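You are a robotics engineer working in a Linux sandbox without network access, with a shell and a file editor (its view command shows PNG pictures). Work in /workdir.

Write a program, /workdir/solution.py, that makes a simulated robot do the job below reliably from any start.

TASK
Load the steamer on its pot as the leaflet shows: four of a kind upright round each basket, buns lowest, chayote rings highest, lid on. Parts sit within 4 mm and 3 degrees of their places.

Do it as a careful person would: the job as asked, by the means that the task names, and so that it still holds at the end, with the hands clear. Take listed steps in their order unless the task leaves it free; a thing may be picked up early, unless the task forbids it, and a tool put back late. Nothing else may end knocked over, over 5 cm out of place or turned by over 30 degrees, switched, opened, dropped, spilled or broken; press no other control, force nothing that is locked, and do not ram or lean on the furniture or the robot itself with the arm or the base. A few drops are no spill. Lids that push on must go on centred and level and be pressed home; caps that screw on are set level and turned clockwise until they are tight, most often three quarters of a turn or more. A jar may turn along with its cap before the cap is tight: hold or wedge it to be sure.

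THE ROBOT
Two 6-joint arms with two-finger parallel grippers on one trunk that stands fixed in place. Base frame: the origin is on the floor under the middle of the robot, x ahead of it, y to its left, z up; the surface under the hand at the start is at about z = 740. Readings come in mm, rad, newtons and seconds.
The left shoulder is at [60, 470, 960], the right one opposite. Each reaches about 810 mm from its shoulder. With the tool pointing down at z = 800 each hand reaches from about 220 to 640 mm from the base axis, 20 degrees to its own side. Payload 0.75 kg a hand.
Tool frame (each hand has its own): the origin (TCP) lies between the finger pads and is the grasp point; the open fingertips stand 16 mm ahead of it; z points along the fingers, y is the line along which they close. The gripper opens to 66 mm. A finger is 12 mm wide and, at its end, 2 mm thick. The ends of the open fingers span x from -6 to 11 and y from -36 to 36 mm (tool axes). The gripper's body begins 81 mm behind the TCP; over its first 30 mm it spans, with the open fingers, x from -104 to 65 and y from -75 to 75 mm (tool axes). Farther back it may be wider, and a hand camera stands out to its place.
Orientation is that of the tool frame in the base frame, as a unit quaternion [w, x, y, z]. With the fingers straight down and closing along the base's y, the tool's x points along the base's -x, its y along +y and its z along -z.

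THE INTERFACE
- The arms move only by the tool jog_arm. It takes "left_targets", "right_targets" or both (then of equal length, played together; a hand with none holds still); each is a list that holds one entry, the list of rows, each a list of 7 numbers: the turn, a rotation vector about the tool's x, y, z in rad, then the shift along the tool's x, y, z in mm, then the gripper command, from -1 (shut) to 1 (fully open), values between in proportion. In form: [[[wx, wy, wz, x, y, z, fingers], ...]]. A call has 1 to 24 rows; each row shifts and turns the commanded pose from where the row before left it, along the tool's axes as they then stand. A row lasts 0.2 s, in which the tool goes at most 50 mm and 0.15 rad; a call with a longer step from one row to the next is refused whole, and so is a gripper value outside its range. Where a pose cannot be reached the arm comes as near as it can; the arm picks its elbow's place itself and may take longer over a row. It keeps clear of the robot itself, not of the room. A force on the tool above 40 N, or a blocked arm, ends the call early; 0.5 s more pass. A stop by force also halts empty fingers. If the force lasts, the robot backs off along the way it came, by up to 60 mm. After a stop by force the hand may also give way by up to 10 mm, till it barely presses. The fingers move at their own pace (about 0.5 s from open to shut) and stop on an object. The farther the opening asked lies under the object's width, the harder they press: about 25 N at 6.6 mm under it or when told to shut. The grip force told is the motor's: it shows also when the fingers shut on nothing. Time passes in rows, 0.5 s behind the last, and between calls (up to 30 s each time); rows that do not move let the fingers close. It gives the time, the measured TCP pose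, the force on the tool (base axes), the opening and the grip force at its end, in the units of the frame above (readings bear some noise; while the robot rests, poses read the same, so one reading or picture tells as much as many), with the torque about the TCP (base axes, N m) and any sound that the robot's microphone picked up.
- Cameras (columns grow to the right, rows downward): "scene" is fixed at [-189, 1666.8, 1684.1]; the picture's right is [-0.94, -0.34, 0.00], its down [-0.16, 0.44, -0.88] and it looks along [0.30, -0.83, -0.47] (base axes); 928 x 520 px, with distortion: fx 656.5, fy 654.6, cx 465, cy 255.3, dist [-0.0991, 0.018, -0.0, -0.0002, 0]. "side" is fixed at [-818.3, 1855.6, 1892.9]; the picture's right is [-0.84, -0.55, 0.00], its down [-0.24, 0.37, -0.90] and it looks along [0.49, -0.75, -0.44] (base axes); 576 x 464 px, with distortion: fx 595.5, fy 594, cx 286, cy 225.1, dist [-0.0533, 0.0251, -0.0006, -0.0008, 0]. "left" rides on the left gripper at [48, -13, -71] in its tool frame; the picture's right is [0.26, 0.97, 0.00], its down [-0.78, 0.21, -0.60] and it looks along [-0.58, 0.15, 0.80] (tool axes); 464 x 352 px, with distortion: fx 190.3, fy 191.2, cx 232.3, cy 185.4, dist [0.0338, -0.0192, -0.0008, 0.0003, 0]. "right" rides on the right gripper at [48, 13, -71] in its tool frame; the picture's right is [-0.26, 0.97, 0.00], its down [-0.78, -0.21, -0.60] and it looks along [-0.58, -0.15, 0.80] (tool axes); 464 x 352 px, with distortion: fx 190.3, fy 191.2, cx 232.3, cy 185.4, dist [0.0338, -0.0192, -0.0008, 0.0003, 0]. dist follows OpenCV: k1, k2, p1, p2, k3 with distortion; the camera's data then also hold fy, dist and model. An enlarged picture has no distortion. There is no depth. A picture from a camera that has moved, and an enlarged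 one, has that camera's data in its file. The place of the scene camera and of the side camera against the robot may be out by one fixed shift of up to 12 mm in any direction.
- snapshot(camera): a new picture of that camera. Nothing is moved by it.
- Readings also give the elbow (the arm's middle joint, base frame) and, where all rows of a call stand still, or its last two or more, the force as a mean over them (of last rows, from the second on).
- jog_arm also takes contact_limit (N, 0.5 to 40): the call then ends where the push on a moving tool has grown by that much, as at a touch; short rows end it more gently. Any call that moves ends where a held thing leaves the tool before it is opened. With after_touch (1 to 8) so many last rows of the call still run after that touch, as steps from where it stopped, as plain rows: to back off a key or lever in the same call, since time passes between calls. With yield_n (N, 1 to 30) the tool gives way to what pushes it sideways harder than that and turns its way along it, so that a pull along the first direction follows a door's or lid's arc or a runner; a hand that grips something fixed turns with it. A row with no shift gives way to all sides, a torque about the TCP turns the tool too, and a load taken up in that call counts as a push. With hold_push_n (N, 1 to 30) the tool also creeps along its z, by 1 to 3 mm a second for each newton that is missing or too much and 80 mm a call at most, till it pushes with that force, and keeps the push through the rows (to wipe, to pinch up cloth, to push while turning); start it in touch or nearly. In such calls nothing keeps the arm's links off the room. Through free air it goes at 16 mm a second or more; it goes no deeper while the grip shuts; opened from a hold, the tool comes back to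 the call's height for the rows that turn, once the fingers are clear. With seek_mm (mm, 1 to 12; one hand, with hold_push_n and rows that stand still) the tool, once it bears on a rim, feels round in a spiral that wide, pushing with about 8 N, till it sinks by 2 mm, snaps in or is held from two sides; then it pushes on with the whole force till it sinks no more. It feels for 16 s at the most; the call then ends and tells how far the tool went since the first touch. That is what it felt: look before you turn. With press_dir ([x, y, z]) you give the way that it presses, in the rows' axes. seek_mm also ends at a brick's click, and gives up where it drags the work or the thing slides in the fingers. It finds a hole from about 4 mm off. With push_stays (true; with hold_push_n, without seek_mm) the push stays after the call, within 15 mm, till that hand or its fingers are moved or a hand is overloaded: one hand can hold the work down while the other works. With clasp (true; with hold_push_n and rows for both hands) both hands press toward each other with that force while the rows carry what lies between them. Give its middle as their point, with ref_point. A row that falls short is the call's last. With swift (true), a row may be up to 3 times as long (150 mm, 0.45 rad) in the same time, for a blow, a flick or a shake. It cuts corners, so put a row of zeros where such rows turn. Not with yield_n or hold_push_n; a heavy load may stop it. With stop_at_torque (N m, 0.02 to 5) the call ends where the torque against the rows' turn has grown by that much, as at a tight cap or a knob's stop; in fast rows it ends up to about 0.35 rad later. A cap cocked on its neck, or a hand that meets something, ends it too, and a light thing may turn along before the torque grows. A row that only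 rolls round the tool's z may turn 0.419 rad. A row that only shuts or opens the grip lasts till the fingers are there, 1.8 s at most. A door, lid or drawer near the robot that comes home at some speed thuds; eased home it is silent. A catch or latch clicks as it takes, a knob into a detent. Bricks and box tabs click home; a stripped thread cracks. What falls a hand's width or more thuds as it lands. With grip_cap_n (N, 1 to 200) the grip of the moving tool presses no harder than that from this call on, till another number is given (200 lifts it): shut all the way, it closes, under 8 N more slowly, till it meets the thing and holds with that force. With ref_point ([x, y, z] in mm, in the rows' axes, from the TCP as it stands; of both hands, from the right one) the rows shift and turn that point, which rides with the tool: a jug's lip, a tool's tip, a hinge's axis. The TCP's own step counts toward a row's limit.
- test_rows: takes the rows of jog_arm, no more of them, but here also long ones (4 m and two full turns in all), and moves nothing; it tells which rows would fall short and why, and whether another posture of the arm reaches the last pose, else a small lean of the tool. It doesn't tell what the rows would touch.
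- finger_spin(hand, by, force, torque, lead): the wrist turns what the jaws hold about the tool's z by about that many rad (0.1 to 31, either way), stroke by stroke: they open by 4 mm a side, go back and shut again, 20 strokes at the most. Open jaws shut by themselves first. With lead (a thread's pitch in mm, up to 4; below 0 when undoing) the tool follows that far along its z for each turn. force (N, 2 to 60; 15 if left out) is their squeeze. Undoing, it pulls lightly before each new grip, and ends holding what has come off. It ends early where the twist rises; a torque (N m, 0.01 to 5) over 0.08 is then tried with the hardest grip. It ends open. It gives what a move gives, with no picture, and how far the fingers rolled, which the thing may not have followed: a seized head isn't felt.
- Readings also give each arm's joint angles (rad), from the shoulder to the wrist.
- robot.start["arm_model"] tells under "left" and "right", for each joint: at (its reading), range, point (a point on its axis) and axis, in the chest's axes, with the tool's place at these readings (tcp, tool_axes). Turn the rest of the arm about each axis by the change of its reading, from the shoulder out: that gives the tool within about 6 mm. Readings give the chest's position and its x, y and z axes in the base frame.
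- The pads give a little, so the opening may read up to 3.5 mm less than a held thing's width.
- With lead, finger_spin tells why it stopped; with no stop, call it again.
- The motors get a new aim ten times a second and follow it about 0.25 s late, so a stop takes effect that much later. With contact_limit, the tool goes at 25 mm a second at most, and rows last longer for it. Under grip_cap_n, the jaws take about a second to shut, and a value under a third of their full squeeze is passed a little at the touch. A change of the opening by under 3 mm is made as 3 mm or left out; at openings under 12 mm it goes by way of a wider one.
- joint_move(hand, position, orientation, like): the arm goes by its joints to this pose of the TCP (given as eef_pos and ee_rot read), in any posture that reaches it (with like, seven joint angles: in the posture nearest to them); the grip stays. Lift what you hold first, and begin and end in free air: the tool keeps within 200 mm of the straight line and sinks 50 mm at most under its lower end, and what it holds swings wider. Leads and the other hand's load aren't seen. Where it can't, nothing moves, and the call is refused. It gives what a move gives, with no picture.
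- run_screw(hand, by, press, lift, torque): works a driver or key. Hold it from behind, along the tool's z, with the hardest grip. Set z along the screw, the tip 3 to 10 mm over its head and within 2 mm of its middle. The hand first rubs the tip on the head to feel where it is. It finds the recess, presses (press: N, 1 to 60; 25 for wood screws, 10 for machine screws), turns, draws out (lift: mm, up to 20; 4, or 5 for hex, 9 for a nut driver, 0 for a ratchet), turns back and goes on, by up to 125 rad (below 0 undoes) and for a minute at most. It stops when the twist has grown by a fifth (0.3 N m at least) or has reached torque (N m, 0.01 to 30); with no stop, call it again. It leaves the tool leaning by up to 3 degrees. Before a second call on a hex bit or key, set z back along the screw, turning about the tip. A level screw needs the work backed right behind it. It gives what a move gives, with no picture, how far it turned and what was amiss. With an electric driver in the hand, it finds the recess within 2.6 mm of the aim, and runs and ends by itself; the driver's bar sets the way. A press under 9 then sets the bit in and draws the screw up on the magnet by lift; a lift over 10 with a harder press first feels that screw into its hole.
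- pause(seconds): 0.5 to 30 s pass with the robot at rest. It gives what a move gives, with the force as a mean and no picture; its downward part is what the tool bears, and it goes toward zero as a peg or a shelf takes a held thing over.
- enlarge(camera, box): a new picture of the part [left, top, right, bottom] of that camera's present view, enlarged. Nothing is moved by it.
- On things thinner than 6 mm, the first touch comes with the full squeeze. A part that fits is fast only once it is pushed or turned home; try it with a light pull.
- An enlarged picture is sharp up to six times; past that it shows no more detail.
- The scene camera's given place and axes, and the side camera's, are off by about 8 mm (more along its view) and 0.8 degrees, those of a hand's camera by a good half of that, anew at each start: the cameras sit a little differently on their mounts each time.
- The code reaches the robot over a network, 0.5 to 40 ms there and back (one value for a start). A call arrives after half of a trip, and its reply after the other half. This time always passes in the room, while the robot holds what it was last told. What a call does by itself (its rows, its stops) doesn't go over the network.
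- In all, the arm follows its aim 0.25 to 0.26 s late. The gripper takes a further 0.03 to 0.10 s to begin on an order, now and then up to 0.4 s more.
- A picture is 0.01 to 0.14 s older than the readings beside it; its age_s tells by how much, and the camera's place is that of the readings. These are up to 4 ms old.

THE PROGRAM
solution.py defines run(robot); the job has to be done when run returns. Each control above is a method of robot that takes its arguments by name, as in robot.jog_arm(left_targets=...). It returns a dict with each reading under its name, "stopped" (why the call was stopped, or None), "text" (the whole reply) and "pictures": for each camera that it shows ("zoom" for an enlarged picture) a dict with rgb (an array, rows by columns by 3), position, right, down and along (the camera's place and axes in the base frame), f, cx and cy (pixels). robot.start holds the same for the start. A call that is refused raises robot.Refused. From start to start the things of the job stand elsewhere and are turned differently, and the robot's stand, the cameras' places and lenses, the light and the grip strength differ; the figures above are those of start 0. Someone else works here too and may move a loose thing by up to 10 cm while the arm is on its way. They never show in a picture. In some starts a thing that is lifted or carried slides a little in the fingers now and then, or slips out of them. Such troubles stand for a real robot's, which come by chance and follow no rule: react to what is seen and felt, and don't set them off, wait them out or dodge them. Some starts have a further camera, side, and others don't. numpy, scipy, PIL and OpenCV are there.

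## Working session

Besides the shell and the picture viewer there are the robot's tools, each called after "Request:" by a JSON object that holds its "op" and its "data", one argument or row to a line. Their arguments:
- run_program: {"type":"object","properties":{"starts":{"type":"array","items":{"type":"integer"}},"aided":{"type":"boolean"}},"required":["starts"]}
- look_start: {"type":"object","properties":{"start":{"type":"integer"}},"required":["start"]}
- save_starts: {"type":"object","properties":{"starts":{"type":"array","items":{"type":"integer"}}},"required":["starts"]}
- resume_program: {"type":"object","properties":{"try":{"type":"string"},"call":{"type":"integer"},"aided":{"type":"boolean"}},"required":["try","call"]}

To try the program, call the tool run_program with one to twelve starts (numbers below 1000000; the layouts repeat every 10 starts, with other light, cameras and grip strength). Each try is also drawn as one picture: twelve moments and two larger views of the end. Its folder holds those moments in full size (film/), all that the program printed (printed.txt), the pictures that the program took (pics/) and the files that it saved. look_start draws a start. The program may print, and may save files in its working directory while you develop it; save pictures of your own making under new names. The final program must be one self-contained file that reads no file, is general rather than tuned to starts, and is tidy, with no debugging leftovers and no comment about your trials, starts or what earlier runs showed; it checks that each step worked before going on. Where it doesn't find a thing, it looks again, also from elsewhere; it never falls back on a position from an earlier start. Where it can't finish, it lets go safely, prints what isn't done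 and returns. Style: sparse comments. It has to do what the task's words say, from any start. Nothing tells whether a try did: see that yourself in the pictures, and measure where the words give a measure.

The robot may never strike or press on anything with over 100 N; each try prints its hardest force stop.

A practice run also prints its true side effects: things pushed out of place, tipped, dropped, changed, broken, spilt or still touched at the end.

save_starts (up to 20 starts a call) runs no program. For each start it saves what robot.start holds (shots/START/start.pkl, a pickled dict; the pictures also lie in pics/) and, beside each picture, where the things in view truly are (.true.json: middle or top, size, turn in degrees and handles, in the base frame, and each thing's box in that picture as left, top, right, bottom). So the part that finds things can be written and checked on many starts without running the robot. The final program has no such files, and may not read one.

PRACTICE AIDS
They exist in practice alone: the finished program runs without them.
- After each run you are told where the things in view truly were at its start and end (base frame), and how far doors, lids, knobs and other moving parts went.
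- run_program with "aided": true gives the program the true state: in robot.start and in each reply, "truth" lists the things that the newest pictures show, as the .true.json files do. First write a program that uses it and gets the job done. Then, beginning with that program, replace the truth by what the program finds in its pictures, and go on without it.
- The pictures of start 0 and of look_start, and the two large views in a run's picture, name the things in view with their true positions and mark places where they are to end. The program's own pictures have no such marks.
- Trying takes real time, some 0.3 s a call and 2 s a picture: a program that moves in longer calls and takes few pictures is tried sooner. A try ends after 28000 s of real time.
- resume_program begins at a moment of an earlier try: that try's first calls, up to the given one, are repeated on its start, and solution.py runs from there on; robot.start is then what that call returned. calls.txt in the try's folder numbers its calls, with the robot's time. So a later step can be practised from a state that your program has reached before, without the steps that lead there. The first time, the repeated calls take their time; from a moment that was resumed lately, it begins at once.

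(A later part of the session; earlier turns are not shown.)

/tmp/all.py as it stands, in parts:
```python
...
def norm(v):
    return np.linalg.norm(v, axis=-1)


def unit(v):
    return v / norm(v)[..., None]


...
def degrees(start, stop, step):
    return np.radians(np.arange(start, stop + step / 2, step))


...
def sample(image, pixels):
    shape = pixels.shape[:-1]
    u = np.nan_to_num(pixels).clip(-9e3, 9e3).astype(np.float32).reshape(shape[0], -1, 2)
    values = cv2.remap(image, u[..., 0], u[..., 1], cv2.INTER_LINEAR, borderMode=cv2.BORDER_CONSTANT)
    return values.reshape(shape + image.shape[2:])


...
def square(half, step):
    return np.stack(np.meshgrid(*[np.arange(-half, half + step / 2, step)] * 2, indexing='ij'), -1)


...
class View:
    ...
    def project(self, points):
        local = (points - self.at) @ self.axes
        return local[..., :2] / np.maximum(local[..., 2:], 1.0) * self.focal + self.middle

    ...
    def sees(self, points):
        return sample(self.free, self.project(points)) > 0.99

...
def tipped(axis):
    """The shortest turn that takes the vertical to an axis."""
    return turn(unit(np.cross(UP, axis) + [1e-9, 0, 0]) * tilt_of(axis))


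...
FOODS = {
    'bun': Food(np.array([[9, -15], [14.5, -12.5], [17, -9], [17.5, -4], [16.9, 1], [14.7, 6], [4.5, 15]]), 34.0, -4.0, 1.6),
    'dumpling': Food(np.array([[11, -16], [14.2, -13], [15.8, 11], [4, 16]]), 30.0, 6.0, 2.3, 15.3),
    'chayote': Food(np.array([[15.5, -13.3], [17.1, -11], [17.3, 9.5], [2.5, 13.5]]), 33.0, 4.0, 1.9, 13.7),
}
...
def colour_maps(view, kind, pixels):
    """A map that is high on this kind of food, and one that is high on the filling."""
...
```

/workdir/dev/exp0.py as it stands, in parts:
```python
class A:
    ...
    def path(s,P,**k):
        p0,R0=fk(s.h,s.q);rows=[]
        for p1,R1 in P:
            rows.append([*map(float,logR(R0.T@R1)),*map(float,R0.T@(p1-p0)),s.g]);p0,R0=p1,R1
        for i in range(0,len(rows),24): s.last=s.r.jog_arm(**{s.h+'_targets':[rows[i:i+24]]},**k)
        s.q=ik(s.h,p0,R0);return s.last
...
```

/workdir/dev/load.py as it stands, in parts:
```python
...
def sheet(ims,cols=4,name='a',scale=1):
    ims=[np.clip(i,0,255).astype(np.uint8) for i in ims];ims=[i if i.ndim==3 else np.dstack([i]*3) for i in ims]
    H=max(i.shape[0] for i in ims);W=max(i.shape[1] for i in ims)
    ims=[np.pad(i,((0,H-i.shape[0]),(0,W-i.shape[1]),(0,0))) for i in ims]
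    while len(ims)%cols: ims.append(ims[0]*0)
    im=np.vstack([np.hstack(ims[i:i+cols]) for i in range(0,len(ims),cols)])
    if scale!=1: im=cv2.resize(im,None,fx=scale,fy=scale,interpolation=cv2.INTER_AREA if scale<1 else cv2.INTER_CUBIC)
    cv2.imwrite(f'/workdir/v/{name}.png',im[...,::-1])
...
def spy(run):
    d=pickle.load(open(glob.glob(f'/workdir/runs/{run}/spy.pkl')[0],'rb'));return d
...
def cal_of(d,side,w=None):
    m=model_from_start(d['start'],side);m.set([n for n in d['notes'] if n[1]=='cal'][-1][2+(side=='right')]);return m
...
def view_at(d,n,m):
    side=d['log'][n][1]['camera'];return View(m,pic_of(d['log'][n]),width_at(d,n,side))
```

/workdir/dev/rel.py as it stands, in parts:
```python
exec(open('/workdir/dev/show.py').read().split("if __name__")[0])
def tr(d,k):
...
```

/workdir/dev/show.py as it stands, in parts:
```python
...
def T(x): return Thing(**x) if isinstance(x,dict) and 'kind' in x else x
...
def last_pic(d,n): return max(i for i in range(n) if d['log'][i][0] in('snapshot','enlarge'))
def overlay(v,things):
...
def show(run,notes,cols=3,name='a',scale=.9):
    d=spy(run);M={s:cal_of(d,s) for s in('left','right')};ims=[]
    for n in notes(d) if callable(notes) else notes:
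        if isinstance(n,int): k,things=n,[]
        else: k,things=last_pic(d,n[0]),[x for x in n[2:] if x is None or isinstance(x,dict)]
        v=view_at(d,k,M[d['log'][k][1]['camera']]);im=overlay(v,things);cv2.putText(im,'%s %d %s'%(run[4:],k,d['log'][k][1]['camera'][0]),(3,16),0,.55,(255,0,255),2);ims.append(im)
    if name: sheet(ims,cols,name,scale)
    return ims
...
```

```bash
cd /workdir && cat dev/show.py && python3 dev/show.py 017_start9 | tail -150 | cut -c1-220 | head -120
```

```text
exec(open('/workdir/dev/load.py').read())
def T(x): return Thing(**x) if isinstance(x,dict) and 'kind' in x else x
def fmt(x):
    x=T(x)
    if isinstance(x,Thing): return '%s%s y%.1f t%.1f'%(x.kind[:3],x.at.round(1),np.degrees(x.yaw),np.degrees(x.tilt))
    if isinstance(x,(list,tuple)): return '['+', '.join(fmt(i) for i in x)+']'
    if isinstance(x,dict): return 'grip'+str(x['p'].round())+str(x['R'][:,2].round(2))
    if isinstance(x,float): return '%.2f'%x
    return str(x)
def last_pic(d,n): return max(i for i in range(n) if d['log'][i][0] in('snapshot','enlarge'))
def overlay(v,things):
    im=v.rgb.clip(0,255).astype(np.uint8).copy()
    for t,col in zip(things,[(255,0,0),(0,255,0),(0,0,255),(255,255,0)]):
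        t=T(t)
        if not isinstance(t,Thing): continue
        if t.kind in FOODS:
            P=np.concatenate([circle(t.at+z*t.axes[:,2],r,40,t.axes[:,2]) for r,z in FOODS[t.kind].profile]);cv2.polylines(im,[cv2.convexHull(v.project(P).round().astype(np.int32))],True,col,1);dots(im,v.project(t.at+14*t.axes[:,2]),col,2)
        else: dots(im,v.project(circle(t.at,72,120,t.axes[:,2])),col,1)
    return im
def show(run,notes,cols=3,name='a',scale=.9):
    d=spy(run);M={s:cal_of(d,s) for s in('left','right')};ims=[]
    for n in notes(d) if callable(notes) else notes:
        if isinstance(n,int): k,things=n,[]
        else: k,things=last_pic(d,n[0]),[x for x in n[2:] if x is None or isinstance(x,dict)]
        v=view_at(d,k,M[d['log'][k][1]['camera']]);im=overlay(v,things);cv2.putText(im,'%s %d %s'%(run[4:],k,d['log'][k][1]['camera'][0]),(3,16),0,.55,(255,0,255),2);ims.append(im)
    if name: sheet(ims,cols,name,scale)
    return ims
def notes(run,a=0,b=1e9,skip=('cal','world')):
    for n in spy(run)['notes']:
        if a<=n[0]<=b and n[1] not in skip: print(n[0],*[fmt(x) for x in n[1:]])
if __name__=='__main__' and len(sys.argv)>1: notes(sys.argv[1],*[int(x) for x in sys.argv[2:4]])
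822 T 822 a chayote was taken for something else
836 examine left dum[342.2   3.6 761.9] y0.0 t0.0 dum[345.2   2.9 757.4] y-6.3 t78.6
838 examine left dum[345.2   2.9 757.4] y-6.3 t78.6 dum[345.6   2.  755.4] y11.9 t80.5
839 aside left dum[345.6   2.  755.4] y11.9 t80.5 [336.26   1.46 756.  ] -28.96 [ -5.   -35.    50.53] 2.50
843 hover left dum[345.6   2.  755.4] y11.9 t80.5 dum[345.5   1.6 755.3] y34.3 t87.1
849 down [-0.81  1.21 -1.18]
850 shut dumpling 27.50
856 hand dum[336.5   1.7 812.3] y-79.7 t51.6 dum[336.7   0.8 812.7] y2.8 t53.4 [ 1.05 -0.07  0.24]
870 examine left dum[336.7   5.4 756. ] y0.0 t0.0 dum[339.2 -11.1 754.3] y-64.5 t141.6
872 examine left dum[339.2 -11.1 754.3] y-64.5 t141.6 dum[338.4 -11.  755.3] y4.7 t88.1
873 aside left dum[338.4 -11.  755.3] y4.7 t88.1 [336.26   1.46 756.  ] -34.78 [30.   50.   68.21] 2.50
876 hover left dum[338.4 -11.  755.3] y4.7 t88.1 dum[338.4 -11.  755.3] y3.0 t82.2
885 down [ 0.58 -2.82 -1.01]
886 shut dumpling 27.30
891 hand dum[334.8   1.5 809.8] y77.5 t71.8 dum[337.    1.4 812.2] y20.4 t71.4 [-3.26 -0.13  0.1 ]
898 examine left dum[336.6   0.2 756. ] y0.0 t0.0 dum[347.8   2.3 755.7] y167.8 t157.7
900 examine left dum[347.8   2.3 755.7] y167.8 t157.7 dum[349.1   2.2 755.3] y18.2 t86.3
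900 T 900 a chayote was taken for something else
915 examine left dum[344.    4.1 762. ] y0.0 t0.0 dum[348.7   3.1 758.1] y-14.6 t76.9
915 T 915 a chayote was taken for something else
929 examine left dum[344.2   4.7 761.9] y0.0 t0.0 dum[347.9   4.  758.2] y-12.2 t74.0
931 examine left dum[347.9   4.  758.2] y-12.2 t74.0 dum[349.9   2.4 754.6] y12.4 t81.3
932 aside right dum[349.9   2.4 754.6] y12.4 t81.3 [336.26   1.46 756.  ] -30.01 [-10.   -35.    56.32] 2.50
936 hover right dum[349.9   2.4 754.6] y12.4 t81.3 dum[348.2   1.8 754.9] y41.9 t87.9
939 down [ 0.06  0.22 -0.97]
940 shut dumpling 27.10
944 hand dum[336.1   0.9 811.7] y-32.2 t56.7 dum[335.9   1.  811.4] y19.7 t60.3 [-0.32  0.07  0.06]
957 examine left dum[336.4   1.6 756. ] y0.0 t0.0 dum[345.4  -2.9 755.3] y173.8 t138.2
959 examine left dum[345.4  -2.9 755.3] y173.8 t138.2 dum[346.1  -3.7 754.8] y48.4 t85.0
960 aside left dum[346.1  -3.7 754.8] y48.4 t85.0 [336.26   1.46 756.  ] -30.79 [-10.   -35.    59.96] 2.50
963 hover left dum[346.1  -3.7 754.8] y48.4 t85.0 dum[345.6  -3.5 754.8] y51.7 t87.6
966 down [ 0.03  0.36 -0.88]
967 shut dumpling 27.50
973 hand dum[338.5   2.9 810.1] y-29.5 t60.7 dum[338.5   2.6 810.1] y3.5 t61.7 [0.23 0.   0.17]
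983 examine left dum[336.    4.7 756. ] y0.0 t0.0 dum[328.6  -5.5 755.3] y-50.9 t134.0
983 T 983 a chayote was taken for something else
987 examine left dum[329.6 -10.4 761.3] y0.0 t0.0 dum[328.5  -5.4 755.1] y-39.8 t128.2
989 examine left dum[328.5  -5.4 755.1] y-39.8 t128.2 dum[328.2  -6.2 755.3] y-1.2 t89.6
990 aside right dum[328.2  -6.2 755.3] y-1.2 t89.6 [336.26   1.46 756.  ] -0.49 [-25.    55.    10.32] 10.00
994 hover right dum[328.2  -6.2 755.3] y-1.2 t89.6 dum[327.9  -6.6 755.4] y-1.2 t89.6
998 down [ 1.24  0.76 -1.04]
999 shut dumpling 27.50
1003 hand dum[335.8   0.8 816.4] y93.0 t10.9 dum[336.9   0.8 817.2] y-0.2 t7.6 [-1.21  0.    0.44]
1015 examine left dum[337.    5.7 756. ] y0.0 t0.0 dum[332.3   3.5 755.4] y0.0 t1.9
1016 direct right dum[332.3   3.5 755.4] y0.0 t0.0 2 [7.35, False, 0.09]
1020 hover right dum[332.3   3.5 755.4] y0.0 t0.0 dum[331.1   4.7 755.1] y0.4 t9.8
1022 down [-0.26 -0.41 -1.4 ]
1023 shut dumpling 26.90
1027 hand dum[466.3 -56.8 930.4] y-75.0 t0.7 dum[465.7 -57.5 930. ] y-0.0 t3.4 [1.01 0.11 0.35]
1027 rim [-0.39  0.45 -0.36]
1029 slot right 2 [ 0.5   0.26 -0.56] [-0.5  -0.26  3.06]
1032 left dum[466.2 -54.9 878.3] y0.0 t0.0 False [ 0.53  1.07 -0.2 ]
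1034 check [1.15, 0.63, 1.13, 0.57] dum[509.7   5.1 878.2] y0.0 t0.0 dum[457.5  -4.9 878.3] y0.0 t0.0 dum[518.6 -47.7 878.2] y0.0 t0.0 dum[465.4 -55.9 878.2] y0.0 t0.0
1036 plan basket 5.69 5.43 grip[ 70. -21. -13.][ 0.06  0.34 -0.94]
1040 hover left bas[358.  464.1 800.9] y3.7 t6.5 bas[357.8 463.8 801.1] y3.6 t6.5
1042 down [ 0.41  0.82 -1.69]
1043 shut basket 4.40
1048 watch bas[463.6   2.1 997.2] y-170.6 t2.4 bas[463.8   4.2 996.5] y-168.1 t2.7 bas[486.2 -24.1 905.3] y9.8 t0.0
1050 watch bas[489.7 -23.8 971.7] y-170.2 t2.5 bas[489.5 -23.8 971.6] y-172.8 t2.2 bas[486.3 -24.1 905.1] y9.8 t0.0
1052 watch bas[490.7 -25.3 970.8] y-170.5 t2.2 bas[490.9 -25.  970.5] y-170.3 t2.2 bas[486.3 -24.1 905.1] y9.8 t0.0
1058 watch bas[488.9 -24.5 967.7] y-170.3 t2.8 bas[488.9 -24.5 967.8] y-170.0 t2.7 bas[486.3 -24.1 905.1] y9.8 t0.0
1058 over [-0.67  0.08 14.71] [0.35 0.26 0.35]
1062 step [ 0.66 -0.92  0.15] [-2.90, 3.40, -3.10]
1063 step [ 0.28 -0.79 -0.4 ] [-3.40, 4.70, -2.00]
1064 watch bas[489.3 -24.3 957.5] y-170.3 t2.8 bas[489.6 -25.  958.2] y-169.7 t2.7 bas[486.3 -24.1 905.1] y9.8 t0.0
1064 in [-0.   -0.31  5.15] [0.43 0.26 0.61] 2.75
1067 watch bas[489.6 -25.  958.2] y-169.7 t2.7 bas[486.2 -23.6 952.9] y-169.9 t0.7 bas[486.3 -24.1 905.1] y9.8 t0.0
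1067 done basket [-0.68  0.91 -0.22] 0.71 0.50
1070 examine right cha[ 428.9 -334.8  763.4] y0.0 t0.0 cha[ 429.8 -336.1  763.5] y0.0 t1.4
1071 direct right cha[ 429.8 -336.1  763.5] y0.0 t0.0 2 [4.07, False, 0.09]
1074 hover right cha[ 429.8 -336.1  763.5] y0.0 t0.0 cha[ 429.  -335.3  763.8] y0.0 t1.4
1077 down [-0.79 -0.79 -1.24]
1078 shut chayote 32.10
1083 hand cha[464.  -53.5 974.7] y54.5 t2.4 cha[465.  -52.3 974. ] y0.0 t2.1 [-1.49 -0.07  0.88]
1083 rim [ 0.38 -0.75  0.94]
1087 slot right 2 [-0.67 -0.15 -0.04] [0.67 0.15 2.54]
1090 left cha[465.1 -58.1 923.6] y0.0 t0.0 False [-0.61 -3.53 -0.41]
1090 direct right cha[465.1 -58.1 923.6] y0.0 t0.0 2 [-1.78, True, 0.17]
1092 hover right cha[465.1 -58.1 923.6] y0.0 t0.0 cha[465.2 -57.4 923.3] y-1.0 t17.4
1095 down [-0.1  -0.26  0.02]
1096 shut chayote 31.90
1099 hand cha[466.3 -56.1 984.2] y-0.4 t0.5 cha[464.7 -58.4 982.7] y0.0 t1.9 [2.99 0.02 1.06]
1099 rim [-0.17 -0.54 -0.14]
1102 slot right 2 [-0.58  0.22 -0.74] [ 0.58 -0.22 10.74]
1105 left cha[466.3 -58.1 923.2] y0.0 t0.0 False [ 0.83 -3.04 -0.39]
1105 direct right cha[466.3 -58.1 923.2] y0.0 t0.0 2 [-0.03, True, 0.09]
1108 hover right cha[466.3 -58.1 923.2] y0.0 t0.0 cha[466.4 -57.5 923. ] y-0.7 t15.6
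1115 down [-0.34 -0.15  0.38]
1116 shut chayote 32.50
1119 hand cha[465.9 -55.4 976.4] y-5.1 t0.2 cha[464.5 -57.5 975.1] y-0.0 t3.0 [2.65 0.03 1.12]
1119 rim [-0.03 -0.15 -0.05]
1126 slot right 2 [0.5  0.33 1.01] [-0.5  -0.33  1.49]
1129 left cha[461.8 -56.1 923.5] y0.0 t0.0 False [-3.68 -0.97 -0.43]
1129 direct right cha[461.8 -56.1 923.5] y0.0 t0.0 2 [-0.52, True, 0.09]
1131 hover right cha[461.8 -56.1 923.5] y0.0 t0.0 cha[462.3 -55.6 923.1] y-0.8 t14.7
1133 down [-0.24  0.23 -0.29]
1134 shut chayote 31.90
1137 hand cha[466.  -53.9 968. ] y4.8 t0.2 cha[464.8 -55.6 966.7] y-0.0 t3.0 [2.13 0.04 1.13]
1137 rim [-0.08 -0.06 -0.32]
1139 slot right 2 [-0.26  0.62 -0.51] [ 0.26 -0.62  3.01]
1142 left cha[465.2 -55.4 923.2] y0.0 t0.0 False [-0.28 -0.15 -0.39]
1145 examine right cha[ 560.4 -253.6  764.8] y0.0 t0.0 cha[ 562.1 -252.3  763.9] y0.0 t1.0
1146 direct right cha[ 562.1 -252.3  763.9] y0.0 t0.0 1 [5.52, False, -0.44]
1151 hover right cha[ 562.1 -252.3  763.9] y0.0 t0.0 cha[ 561.8 -254.5  764. ] y0.0 t0.0
1153 down [-0.37  0.66 -1.3 ]
1154 shut chayote 33.20
1159 hand cha[456.   -5.6 973.5] y143.6 t1.1 cha[456.2  -6.  973.5] y-0.0 t1.4 [-0.39  0.01 -0.14]
1159 rim [0.43 0.21 0.45]
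1165 slot right 1 [-1.01 -0.   -0.11] [1.01 0.   2.61]
1168 left cha[458.   -2.7 924.3] y0.0 t0.0 False [1.01 0.69 0.26]
1171 examine right cha[ 658.9 -304.3  762. ] y0.0 t0.0 cha[ 661.1 -304.4  758. ] y0.1 t24.8
1173 examine right cha[ 661.1 -304.4  758. ] y0.1 t24.8 cha[ 660.8 -303.8  758.7] y0.3 t24.9
1174 aside right cha[ 660.8 -303.8  758.7] y0.3 t24.9 [336.26   1.46 753.3 ] 6.79 [15.   40.    0.72] 2.50
1176 hover right cha[ 660.8 -303.8  758.7] y0.3 t24.9 cha[ 660.7 -303.6  758.9] y0.3 t23.9
1181 down [-0.61  0.4   0.19]
1182 shut chayote 33.40
1186 hand cha[337.9   1.2 805.6] y4.4 t1.1 cha[338.5   1.2 805.2] y0.0 t3.0 [-0.16  0.03  0.72]
1194 examine left cha[336.6   1.7 753.3] y0.0 t0.0 cha[336.7   2.9 751.3] y0.0 t1.0
1195 direct right cha[336.7   2.9 751.3] y0.0 t0.0 3 [6.43, False, -0.52]
1199 hover right cha[336.7   2.9 751.3] y0.0 t0.0 cha[334.7   2.6 751.3] y0.0 t1.0
```

```bash
cd /workdir && python3 dev/show.py 017_start9 500 840 | cut -c1-200 | head -70; cat dev/load.py
```

```text
509 examine left dum[334.    5.1 756. ] y0.0 t0.0 dum[335.8  -5.8 754. ] y-64.1 t141.2
511 examine left dum[335.8  -5.8 754. ] y-64.1 t141.2 dum[335.   -5.4 755.1] y6.7 t92.0
512 aside left dum[335.   -5.4 755.1] y6.7 t92.0 [336.26   1.46 756.  ] -33.68 [25.   50.   67.05] 2.50
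515 hover left dum[335.   -5.4 755.1] y6.7 t92.0 dum[334.9  -5.9 755.1] y3.2 t83.1
519 down [ 0.2   0.04 -0.31]
520 shut dumpling 27.50
525 hand dum[336.    1.2 810.4] y81.4 t69.8 dum[336.    1.1 810.3] y14.0 t69.8 [ 0.1  -0.09  0.09]
532 examine left dum[335.9   2.1 756. ] y0.0 t0.0 dum[345.7   3.3 756.5] y155.8 t157.1
534 examine left dum[345.7   3.3 756.5] y155.8 t157.1 dum[347.1   3.6 754.4] y59.0 t88.4
534 T 534 a chayote was taken for something else
561 examine left dum[351.6   9.3 760.2] y0.0 t0.0 dum[346.2   5.9 757.2] y-9.5 t77.7
561 T 561 a chayote was taken for something else
576 examine left dum[342.4   3.5 761.9] y0.0 t0.0 dum[346.8   4.8 754.4] y-149.5 t151.6
578 examine left dum[346.8   4.8 754.4] y-149.5 t151.6 dum[347.4   4.8 754.9] y20.4 t79.5
579 aside right dum[347.4   4.8 754.9] y20.4 t79.5 [336.26   1.46 756.  ] -29.44 [ -5.   -35.    49.53] 2.50
583 hover right dum[347.4   4.8 754.9] y20.4 t79.5 dum[345.7   4.5 755.2] y76.4 t89.3
586 down [ 0.25 -0.68 -0.48]
587 shut dumpling 27.10
591 hand dum[335.8   1.3 811.3] y-28.8 t50.3 dum[337.1   0.4 812.1] y16.5 t56.2 [1.75 0.03 0.25]
600 examine left dum[336.5   1.6 756. ] y0.0 t0.0 dum[347.8  -5.1 755.8] y173.8 t138.2
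600 T 600 a chayote was taken for something else
615 examine left dum[342.5  -4.1 762.1] y0.0 t0.0 dum[347.2  -4.5 755.5] y143.6 t141.6
615 T 615 a chayote was taken for something else
643 examine left dum[353.7   1.  761.7] y0.0 t0.0 dum[347.4  -4.2 754.3] y56.8 t125.2
646 examine left dum[347.4  -4.2 754.3] y56.8 t125.2 dum[347.8  -5.1 755.3] y48.1 t84.4
647 aside right dum[347.8  -5.1 755.3] y48.1 t84.4 [336.26   1.46 756.  ] -31.57 [-10.   -35.    59.42] 2.50
650 hover right dum[347.8  -5.1 755.3] y48.1 t84.4 dum[346.8  -5.4 755.6] y53.2 t87.8
652 down [ 0.22  0.13 -1.29]
653 shut dumpling 27.30
656 hand dum[336.1   0.6 811.6] y17.7 t59.5 dum[336.7  -0.  811.8] y21.2 t62.1 [0.83 0.1  0.33]
665 examine left dum[337.3   2.3 756. ] y0.0 t0.0 dum[347.9  -2.6 755.8] y173.8 t138.2
667 examine left dum[347.9  -2.6 755.8] y173.8 t138.2 dum[348.6  -3.4 755.2] y50.1 t86.3
668 aside left dum[348.6  -3.4 755.2] y50.1 t86.3 [336.26   1.46 756.  ] -32.09 [-15.   -35.    66.31] 2.50
671 hover left dum[348.6  -3.4 755.2] y50.1 t86.3 dum[348.6  -3.2 755.1] y53.2 t87.3
673 down [-0.45 -0.66 -1.13]
674 shut dumpling 27.10
680 hand dum[336.5   2.5 809.1] y-24.1 t66.9 dum[336.5   3.1 808.7] y3.3 t66.9 [-0.68  0.    0.02]
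695 examine left dum[336.7   3.1 756. ] y0.0 t0.0 dum[337.2  -7.7 754.4] y-53.6 t140.4
697 examine left dum[337.2  -7.7 754.4] y-53.6 t140.4 dum[336.9  -7.9 754.8] y7.9 t91.2
698 aside left dum[336.9  -7.9 754.8] y7.9 t91.2 [336.26   1.46 756.  ] -33.96 [25.   50.   66.19] 2.50
701 hover left dum[336.9  -7.9 754.8] y7.9 t91.2 dum[336.9  -8.8 754.9] y5.3 t84.2
704 down [-0.72 -0.2  -1.  ]
705 shut dumpling 27.50
709 hand dum[335.6   0.8 808.9] y81.8 t69.2 dum[336.2   0.7 809.5] y11.7 t69.2 [-0.8  -0.08  0.09]
715 examine left dum[336.   -1.3 756. ] y0.0 t0.0 dum[346.9  -0.3 755.1] y162.6 t157.9
717 examine left dum[346.9  -0.3 755.1] y162.6 t157.9 dum[347.9  -0.3 754.8] y38.7 t86.5
717 T 717 a chayote was taken for something else
722 examine left dum[344.4  -3.3 761.5] y0.0 t0.0 dum[346.8  -1.1 754.4] y-136.1 t111.9
722 T 722 a chayote was taken for something else
726 examine left dum[347.4  -2.3 762.1] y0.0 t0.0 dum[346.9   1.3 758.3] y-7.7 t74.9
729 examine left dum[346.9   1.3 758.3] y-7.7 t74.9 dum[348.5  -0.1 755.1] y17.0 t80.9
730 aside right dum[348.5  -0.1 755.1] y17.0 t80.9 [336.26   1.46 756.  ] -29.82 [-10.   -35.    55.88] 2.50
734 hover right dum[348.5  -0.1 755.1] y17.0 t80.9 dum[346.8  -0.6 755.3] y45.5 t86.6
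737 down [0.98 0.04 0.48]
738 shut dumpling 26.90
741 hand dum[336.3   1.5 812.1] y-29.9 t56.5 dum[337.    0.9 812.3] y19.6 t60.2 [0.82 0.07 0.36]
750 examine left dum[336.5   2.2 756. ] y0.0 t0.0 dum[345.7  -2.9 755.4] y176.3 t138.6
750 T 750 a chayote was taken for something else
765 examine left dum[343.9  -0.6 762.1] y0.0 t0.0 dum[345.3  -2.6 756.1] y97.0 t146.8
767 examine left dum[345.3  -2.6 756.1] y97.0 t146.8 dum[346.6  -3.5 754.4] y51.0 t87.1
768 aside left dum[346.6  -3.5 754.4] y51.0 t87.1 [336.26   1.46 756.  ] -31.13 [-10.  -35.   62.1] 2.50
771 hover left dum[346.6  -3.5 754.4] y51.0 t87.1 dum[346.2  -3.8 754.5] y52.6 t87.9
773 down [ 0.37 -0.7   0.15]
774 shut dumpling 27.50
781 hand dum[336.8   2.  810.6] y-28.2 t62.3 dum[336.8   2.2 810.3] y3.4 t63.3 [-0.27  0.01  0.16]
792 examine left dum[335.7   4.9 756. ] y0.0 t0.0 dum[338.4  -7.1 754.1] y-61.9 t141.0
794 examine left dum[338.4  -7.1 754.1] y-61.9 t141.0 dum[337.8  -6.9 755.1] y6.6 t91.1
795 aside left dum[337.8  -6.9 755.1] y6.6 t91.1 [336.26   1.46 756.  ] -34.61 [30.   50.   71.11] 2.50
798 hover left dum[337.8  -6.9 755.1] y6.6 t91.1 dum[337.7  -7.2 755.1] y3.9 t84.1
807 down [-0.16 -1.46 -2.43]
import glob,pickle,time,sys,json,os
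def _src(upto='z'):
    return ''.join(open(f).read() for f in sorted(glob.glob('/workdir/src/?_*.py')) if os.path.basename(f)[0]<=upto)
exec(compile(_src(),'/tmp/all.py','exec'));open('/tmp/all.py','w').write(_src())
np.set_printoptions(precision=2,suppress=True,linewidth=200)
def sheet(ims,cols=4,name='a',scale=1):
    ims=[np.clip(i,0,255).astype(np.uint8) for i in ims];ims=[i if i.ndim==3 else np.dstack([i]*3) for i in ims]
    H=max(i.shape[0] for i in ims);W=max(i.shape[1] for i in ims)
    ims=[np.pad(i,((0,H-i.shape[0]),(0,W-i.shape[1]),(0,0))) for i in ims]
    while len(ims)%cols: ims.append(ims[0]*0)
    im=np.vstack([np.hstack(ims[i:i+cols]) for i in range(0,len(ims),cols)])
    if scale!=1: im=cv2.resize(im,None,fx=scale,fy=scale,interpolation=cv2.INTER_AREA if scale<1 else cv2.INTER_CUBIC)
    cv2.imwrite(f'/workdir/v/{name}.png',im[...,::-1])
def dots(im,u,col=(0,255,0),r=0,k=1):
    for p in np.reshape(u,(-1,2)):
        if np.abs(p).max()<5000: cv2.circle(im,(int(round((p[0]+.5)*k-.5)),int(round((p[1]+.5)*k-.5))),r,col,-1)
def start_of(s): return pickle.load(open(f'/workdir/shots/{s}/start.pkl','rb'))
def truth_of(s):
    th={}
    for f in glob.glob(f'/workdir/shots/{s}/pics/*.true.json'):
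        for t in json.load(open(f))['things']: th[(t['name'],tuple(t['centre']))]=t
    return list(th.values())
def spy(run):
    d=pickle.load(open(glob.glob(f'/workdir/runs/{run}/spy.pkl')[0],'rb'));return d
def pic_of(entry):
    p=list(entry[2]['pictures'].values())[0];return {**p,'rgb':cv2.imdecode(p['rgb'],1)}
def aims_of(d,side):
    out=[];p=R=None
    for n,(name,k,r) in enumerate(d['log']):
        if name=='joint_move' and k['hand']==side:
            w,x,y,z=k['orientation'];p=np.array(k['position']);R=Rotation.from_quat([x,y,z,w]).as_matrix();A=[solve_chain(p-SHOULDER[side],R)]
        elif name=='jog_arm' and side+'_targets' in k:
            A=[]
            for row in k[side+'_targets'][0]:
                p=p+R@row[3:6];R=R@turn(row[:3]);A.append(solve_chain(p-SHOULDER[side],R))
        elif name=='pause' and p is not None: A=[solve_chain(p-SHOULDER[side],R)]
        else: continue
        pp,RR=read_pose(r,side);out.append((n,np.array(A),solve_chain(pp-SHOULDER[side],RR),r))
    return out

def model_from_start(start,side):
    m=ArmModel(side,start);View(m,start['pictures'][side],66).balance_white();return m
class Replay:
    """Feeds a logged try back to the program; raises End where the log is used up or the calls differ."""
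    class Refused(Exception): pass
    class End(BaseException): pass
    def __init__(s,run): s.d=spy(run);s.start=s.d['start'];s.n=0;s.notes=[];s.t=0
    @property
    def log(s): return range(s.n)
    def __getattr__(s,name):
        def call(**k):
            if s.n>=len(s.d['log']) or s.d['log'][s.n][0]!=name: raise Replay.End(f'{s.n} {name}')
            r=s.d['log'][s.n][2];s.n+=1
            if isinstance(r,str): raise s.Refused(r)
            return {**r,'pictures':{c:{**p,'rgb':cv2.imdecode(p['rgb'],1)} for c,p in r['pictures'].items()}}
        return call
def pics(d,side=None): return [(n,pic_of(e)) for n,e in enumerate(d['log']) if e[0] in('snapshot','enlarge') and side in(None,e[1]['camera'])]
def cal_of(d,side,w=None):
    m=model_from_start(d['start'],side);m.set([n for n in d['notes'] if n[1]=='cal'][-1][2+(side=='right')]);return m
def width_at(d,n,side):
    return [e[2][side+'_gripper_width'] for e in d['log'][:n] if isinstance(e[2],dict) and side+'_gripper_width' in e[2]][-1]
def view_at(d,n,m):
    side=d['log'][n][1]['camera'];return View(m,pic_of(d['log'][n]),width_at(d,n,side))
```

```bash
cd /workdir && cat > /tmp/x1.py <<'E'
exec(open('/workdir/dev/show.py').read().split("if __name__")[0])
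run='017_start9';d=spy(run);M={s:cal_of(d,s) for s in('left','right')}
ims=[]
for n in d['notes']:
    if n[1]=='examine' and n[4] and (520<n[0]<730):
        k=last_pic(d,n[0]);v=view_at(d,k,M[n[2]]);piece=T(n[4])
        flat = square(14, 1.0).reshape(-1, 2)
        points = piece.at + flat[norm(flat) < 14] @ tipped(unit(v.at - piece.at))[:, :2].T
        px=v.project(points[v.sees(points)])
        sh={kk: colour_maps(v, kk, px)[0].mean() for kk in ('dumpling', 'chayote')}
        im=overlay(v,[n[4]]);cv2.putText(im,'%d d%.2f c%.2f r%.2f y%.2f'%(k,sh['dumpling'],sh['chayote'],np.median(sample(v.redness,px)),np.median(sample(v.yellowness,px))),(3,20),0,.7,(255,0,255),2);ims.append(im)
sheet(ims[:12],4,'a',.68)
E
python3 /tmp/x1.py
```

```text
(no output)
```

View /workdir/v/a.png

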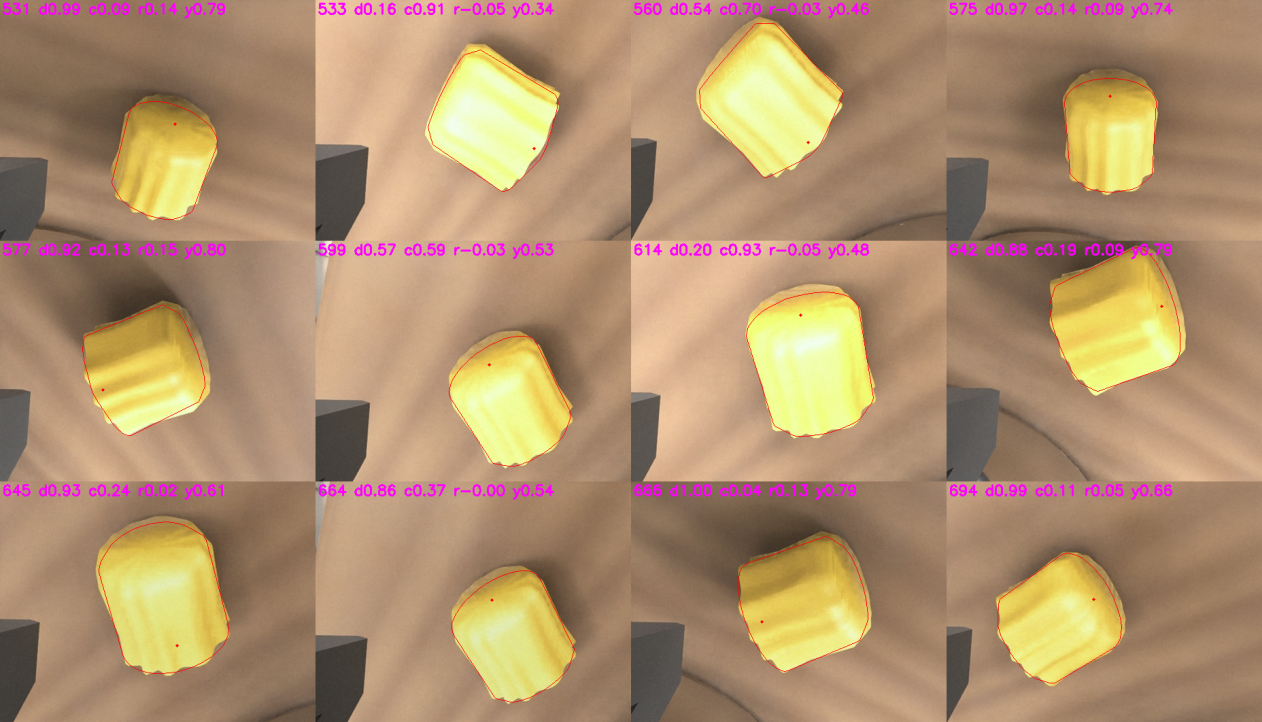

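```bash
cd /workdir && cat > /tmp/x2.py <<'E'
exec(open('/workdir/dev/show.py').read().split("if __name__")[0])
rows=[]
for run in sorted(glob.glob('/workdir/runs/01[5-7]_start*')):
    run=os.path.basename(run)
    try: d=spy(run);M={s:cal_of(d,s) for s in('left','right')}
    except Exception as e: continue
    for n in d['notes']:
        if n[1] in('examine',) and n[4] and n[4]['kind'] in FOODS:
            k=last_pic(d,n[0]);v=view_at(d,k,M[n[2]]);piece=T(n[4])
            tr=d['log'][k][2].get('truth')
            if not tr: continue
            t=min(tr,key=lambda t:norm(np.array(t['centre'])-piece.at))
            flat = square(14, 1.0).reshape(-1, 2)
            points = piece.at + flat[norm(flat) < 14] @ tipped(unit(v.at - piece.at))[:, :2].T
            px=v.project(points[v.sees(points)])
            fil=colour_maps(v,'chayote',px)[1];g=sample(v.rgb,px)[:,1];r=sample(v.redness,px);y=sample(v.yellowness,px)
            ok=(fil<.3)
            ok&=g<=np.percentile(g[ok],35)
            rows.append((t['name'],np.median(r[ok]),np.median(y[ok]),np.median(g[ok]),fil.mean(),np.degrees(piece.tilt),run,k))
pickle.dump(rows,open('/tmp/kinds.pkl','wb'))
import collections
by=collections.defaultdict(list)
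for r in rows: by[r[0].rstrip('0123456789_ ')].append(r[1:6])
for k,a in by.items():
    a=np.array(a);print(k,len(a))
    for j,nm in enumerate(('red','yel','g','fil')): print('  ',nm,np.percentile(a[:,j],[0,2,10,50,90,98,100]).round(2))
E
python3 /tmp/x2.py
```

```text
white bun 131
   red [-0.09 -0.06 -0.02  0.01  0.03  0.04  0.04]
   yel [-0.02  0.01  0.04  0.07  0.1   0.11  0.11]
   g [132.62 137.06 174.07 217.25 246.71 252.81 253.05]
   fil [0. 0. 0. 0. 0. 0. 0.]
yellow pork dumpling 146
   red [-0.05 -0.05  0.06  0.18  0.23  0.25  0.25]
   yel [0.36 0.45 0.68 0.85 0.9  0.91 0.94]
   g [ 60.73  94.51 121.44 173.81 226.65 253.08 254.  ]
   fil [0.   0.   0.   0.26 0.42 0.46 0.49]
stuffed chayote ring 103
   red [-0.23 -0.22 -0.22 -0.19 -0.1   0.07  0.12]
   yel [0.37 0.47 0.61 0.78 0.8  0.81 0.82]
   g [ 80.52  82.18  95.19 148.67 196.31 224.37 242.16]
   fil [0.   0.   0.   0.51 0.66 0.76 0.76]
```

```bash
cd /workdir && sed -i 's/rows.append((t\[.name.\],np.median(r\[ok\]),np.median(y\[ok\]),np.median(g\[ok\]),fil.mean()/rows.append((t["name"],np.percentile(r,10),np.percentile(y,70),np.percentile(r,5),np.percentile(r,20)/; s/square(14, 1.0)/square(15, 1.0)/; s/norm(flat) < 14/norm(flat) < 15/' /tmp/x2.py && python3 /tmp/x2.py
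```

```text
white bun 131
   red [-0.11 -0.11 -0.09 -0.05 -0.02 -0.01  0.01]
   yel [-0.01 -0.01  0.02  0.06  0.09  0.1   0.1 ]
   g [-0.11 -0.11 -0.1  -0.05 -0.02 -0.01  0.  ]
   fil [-0.11 -0.11 -0.08 -0.05 -0.02 -0.01  0.01]
yellow pork dumpling 146
   red [-0.1  -0.1  -0.05 -0.01  0.07  0.15  0.18]
   yel [0.43 0.47 0.64 0.8  0.85 0.87 0.88]
   g [-0.11 -0.11 -0.05 -0.03  0.01  0.11  0.16]
   fil [-0.05 -0.05 -0.05  0.04  0.16  0.19  0.21]
stuffed chayote ring 103
   red [-0.23 -0.22 -0.22 -0.2  -0.17 -0.16 -0.11]
   yel [0.09 0.1  0.19 0.71 0.77 0.79 0.79]
   g [-0.23 -0.23 -0.23 -0.21 -0.18 -0.17 -0.13]
   fil [-0.22 -0.22 -0.22 -0.19 -0.11  0.04  0.05]
```

```bash
cd /workdir && cat > /tmp/x3.py <<'E'
exec(open('/workdir/dev/show.py').read().split("if __name__")[0])
rows=[]
for run in sorted(glob.glob('/workdir/runs/01[5-7]_start*')):
    run=os.path.basename(run)
    try: d=spy(run);M={s:cal_of(d,s) for s in('left','right')}
    except Exception as e: continue
    for n in d['notes']:
        ps=[n[4]] if n[1]=='examine' else n[3:] if n[1]=='check' else []
        for p in ps:
            if not p: continue
            k=last_pic(d,n[0]);v=view_at(d,k,M[d['log'][k][1]['camera']]);piece=T(p)
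            tr=d['log'][k][2].get('truth')
            if not tr: continue
            t=min(tr,key=lambda t:norm(np.array(t['centre'])-piece.at))
            flat = square(15, 1.0).reshape(-1, 2)
            points = piece.at + flat[norm(flat) < 15] @ tipped(unit(v.at - piece.at))[:, :2].T
            px=v.project(points[v.sees(points)])
            g=sample(v.rgb,px)[:,1];r=sample(v.redness,px);y=sample(v.yellowness,px)
            rows.append((t['name']+' '+n[1],((r<-.1)&(y>.3)&(g<240)).mean(),((r<-.1)&(y>.3)).mean(),(y>.3).mean(),run,k))
import collections
by=collections.defaultdict(list)
for r in rows: by[r[0]].append(r[1:4])
for k,a in sorted(by.items()):
    a=np.array(a);print(k,len(a))
    for j,nm in enumerate(('green','green_all','yellow')): print('  ',nm,np.percentile(a[:,j],[0,2,10,50,90,98,100]).round(2))
E
python3 /tmp/x3.py
```

```text
stuffed chayote ring check 30
   green [0.   0.   0.   0.02 0.06 0.06 0.07]
   green_all [0.   0.   0.01 0.03 0.06 0.06 0.07]
   yellow [0.14 0.14 0.14 0.16 0.17 0.2  0.2 ]
stuffed chayote ring examine 103
   green [0.13 0.16 0.18 0.34 0.66 0.99 1.  ]
   green_all [0.15 0.16 0.18 0.38 0.99 1.   1.  ]
   yellow [0.2  0.22 0.24 0.41 0.99 1.   1.  ]
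white bun check 42
   green [0. 0. 0. 0. 0. 0. 0.]
   green_all [0. 0. 0. 0. 0. 0. 0.]
   yellow [0.   0.   0.   0.   0.   0.   0.01]
white bun examine 131
   green [0. 0. 0. 0. 0. 0. 0.]
   green_all [0. 0. 0. 0. 0. 0. 0.]
   yellow [0. 0. 0. 0. 0. 0. 0.]
yellow pork dumpling check 39
   green [0. 0. 0. 0. 0. 0. 0.]
   green_all [0.   0.   0.   0.   0.   0.03 0.03]
   yellow [0.18 0.2  0.33 0.38 0.4  0.42 0.42]
yellow pork dumpling examine 146
   green [0. 0. 0. 0. 0. 0. 0.]
   green_all [0.   0.   0.   0.   0.   0.03 0.09]
   yellow [0.39 0.4  0.5  0.57 1.   1.   1.  ]
```

```bash
cd /workdir && sed -i 's/square(15, 1.0)/square(17, 1.0)/; s/norm(flat) < 15/norm(flat) < 17/; s/(y>.3).mean(),run/(r+y>.3).mean(),run/' /tmp/x3.py && python3 /tmp/x3.py | grep -v green_all
```

```text
stuffed chayote ring check 30
   green [0.04 0.04 0.06 0.18 0.22 0.23 0.24]
   yellow [0.53 0.58 0.7  0.87 0.97 0.98 0.98]
stuffed chayote ring examine 103
   green [0.13 0.21 0.22 0.38 0.65 0.96 0.99]
   yellow [0.48 0.53 0.68 0.89 0.99 1.   1.  ]
white bun check 42
   green [0. 0. 0. 0. 0. 0. 0.]
   yellow [0.   0.   0.   0.03 0.11 0.15 0.19]
white bun examine 131
   green [0. 0. 0. 0. 0. 0. 0.]
   yellow [0.   0.   0.   0.   0.06 0.07 0.07]
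yellow pork dumpling check 39
   green [0. 0. 0. 0. 0. 0. 0.]
   yellow [0.46 0.54 0.63 0.87 0.95 0.99 0.99]
yellow pork dumpling examine 146
   green [0. 0. 0. 0. 0. 0. 0.]
   yellow [0.56 0.59 0.67 0.89 1.   1.   1.  ]
```

```bash
cd /workdir && cat /tmp/v4.py; cat dev/rel.py; cat dev/acc.py; cat dev/stk.py
```

```text
exec(open('/workdir/dev/show.py').read().split("if __name__")[0])
d=spy('015_start4');w=[n for n in d['notes'] if n[1]=='world'][0]
class Rb: start=d['start']
class Done(Exception): pass
s=Cook(Rb)
def lg(*a): print(*[fmt(x) for x in a]);raise Done
s.log=lg
s.stack=[T(x) for x in w[2]];s.loose=[];s.bare,s.room=w[4];s.unexplored=[]
s.stack.append(Thing('basket',s.stack[0].at+48*UP,s.stack[0].axes))
for kind,at,tilt in [('bun',[630,-95,753],131),('bun',[300,20,753],131),('chayote',[675,-264,757],90),('dumpling',[675,-93,766],0),('bun',[292,-443,759],48),('chayote',[234,-344,757],92)]:
  for az in (0,60,120,200,290) if tilt else (0,):
    p=Thing(kind,np.array(at,float),about(2,np.radians(az))@about(1,np.radians(tilt)));s.loose=[p];t=time.time()
    try: s.set_aside(p)
    except Done: pass
print(time.time()-t)
exec(open('/workdir/dev/show.py').read().split("if __name__")[0])
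def tr(d,k):
    t=d['log'][k][2].get('truth') or [];return t if isinstance(t,list) else t['things']
tot=[]
for run in sorted(sum([glob.glob('/workdir/runs/'+a) for a in sys.argv[2:]],[])):
    run=run.split('/')[-1];d=spy(run);last={};pot=None;M={s:cal_of(d,s) for s in('left','right')}
    for n in d['notes']:
        last[n[1]]=n
        if n[1]=='left' and len(n)==5:
            k=last['slot'][0]-1;P=T(n[2]);side=last['slot'][2];pot=next((t for t in tr(d,k) if 'pot' in t['name']),pot);seq=[]
            if not pot: continue
            S=np.array(pot['centre'])[:2]+37*heading(np.radians(pot['yaw'])+degrees(45,315,90))[:,:2]
            for j in range(k,n[0]):
                c=[t for t in tr(d,j) if P.kind in t['name'] and abs(t['centre'][2]-P.at[2])<22]
                if c: t=min(c,key=lambda t:apart(np.array(t['centre']),P.at));seq.append(np.array(t['centre']))
            if len(seq)<3: continue
            s=S[norm(S-seq[-1][:2]).argmin()];z=seq[-1][2]
            p,R=read_pose(d['log'][k][2],side);R=M[side].pose(solve_chain(p-SHOULDER[side],R))[1];B=np.array([unit(R[:2,0]),unit(R[:2,1])])
            f=lambda c:np.r_[B@(c[:2]-s),c[2]-z]
            tot.append((P.kind,f(seq[0]),f(seq[1]),f(seq[-1]),np.degrees(np.arcsin(-R[2,0]))))
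            if norm(f(seq[-1]))>float(sys.argv[1]): print(run,n[0],P.kind[:3],side[0],'lean %d'%tot[-1][4],*[f(c).round(1) for c in seq[:3]],'handtilt %.0f'%np.degrees(T(last['hand'][3] or last['hand'][2]).tilt),'w',last['shut'][3],'redo'*int(last['direct'][5][1]==True))
for kind in FOODS:
    a=np.array([[t[1],t[2]-t[1],t[3]-t[2],t[3]] for t in tot if t[0]==kind])
    if len(a): print(kind,len(a),*['%s %s/%s'%(nm,a[:,i].mean(0).round(1),a[:,i].std(0).round(1)) for i,nm in enumerate(('held','open','rise','end'))])
exec(open('/workdir/dev/show.py').read().split("if __name__")[0])
def truth_at(d,n):
    k=last_pic(d,n);tr=d['log'][k][2].get('truth') or [];return tr if isinstance(tr,list) else tr['things']
KIND={'bun':'bun','dumpling':'dumpling','chayote':'chayote'}
def slots_true(pot,yaw): return np.array(pot)[:2]+37*heading(np.radians(yaw)+degrees(45,315,90))[:,:2]
if __name__=='__main__':
  for run in sys.argv[1:]:
    d=spy(run);pot=None
    for n in d['notes']:
        if n[1] in('hand','direct','slot','rim'): last={**globals().get('last',{}),n[1]:n}
        if n[1]=='left':
            tr=truth_at(d,n[0]);pot=next((t for t in tr if 'pot' in t['name']),pot)
            if not pot: continue
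            S=slots_true(pot['centre'],pot['yaw']);P=T(n[2])
            c=[t for t in tr if P.kind in t['name'] and abs(t['centre'][2]-P.at[2])<12]
            if not c: print('  ?');continue
            t=min(c,key=lambda t:apart(np.array(t['centre']),P.at));e=np.array(t['centre'][:2])-S;e=e[norm(e).argmin()]
            f=lambda x:'None' if x is None else '%5.1f %5.1f %5.1f'%tuple(x)
            print(run[4:],n[0],P.kind[:3],last['slot'][2][0],'true %5.1f %5.1f'%tuple(e),'| seen',f(n[4] if not n[3] else None),'| aim',f(last['slot'][5]),'| hand',f(last['hand'][4]),'| rim',f(last['rim'][2]),'| lean %d r%.1f %s'%(np.degrees(last['direct'][5][2]),last['direct'][5][0],'redo'*last['direct'][5][1]))
exec(open('/workdir/dev/show.py').read().split("if __name__")[0])
def truths(d):
    for n,(name,k,r) in enumerate(d['log']):
        if isinstance(r,dict) and r.get('truth'): yield n,(r['truth']['things'] if isinstance(r['truth'],dict) else r['truth'])
if __name__=='__main__':
  for run in sys.argv[1:]:
    d=spy(run);print(run);ev=[];last={};pot0=None
    for n,tt in truths(d):
        for t in tt:
            if 'pot' in t['name'] and pot0 is None: pot0=np.array(t['centre'])
    for n,tt in truths(d):
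        for t in tt:
            c=np.array(t['centre'])
            if ('basket' in t['name'] or 'pot' in t['name']) and apart(c,pot0)<70 and min(abs(c[2]-z) for z in(775,830,878,926))<1.5:
                key=int(round(c[2]/48));val=(tuple((c-pot0)[:2].tolist()),round(float(wrap(t['yaw'],180))))
                if last.get(key)!=val: ev.append((n,'   TRUE',key-16,*val));last[key]=val
    for n in d['notes']:
        if n[1] in('done','in'): ev.append((n[0],*[fmt(x) for x in n[1:]]))
        if n[1]=='T': ev.append((n[0],n[3][:50]))
    for e in sorted(ev,key=lambda e:e[0]): print(*e)
```

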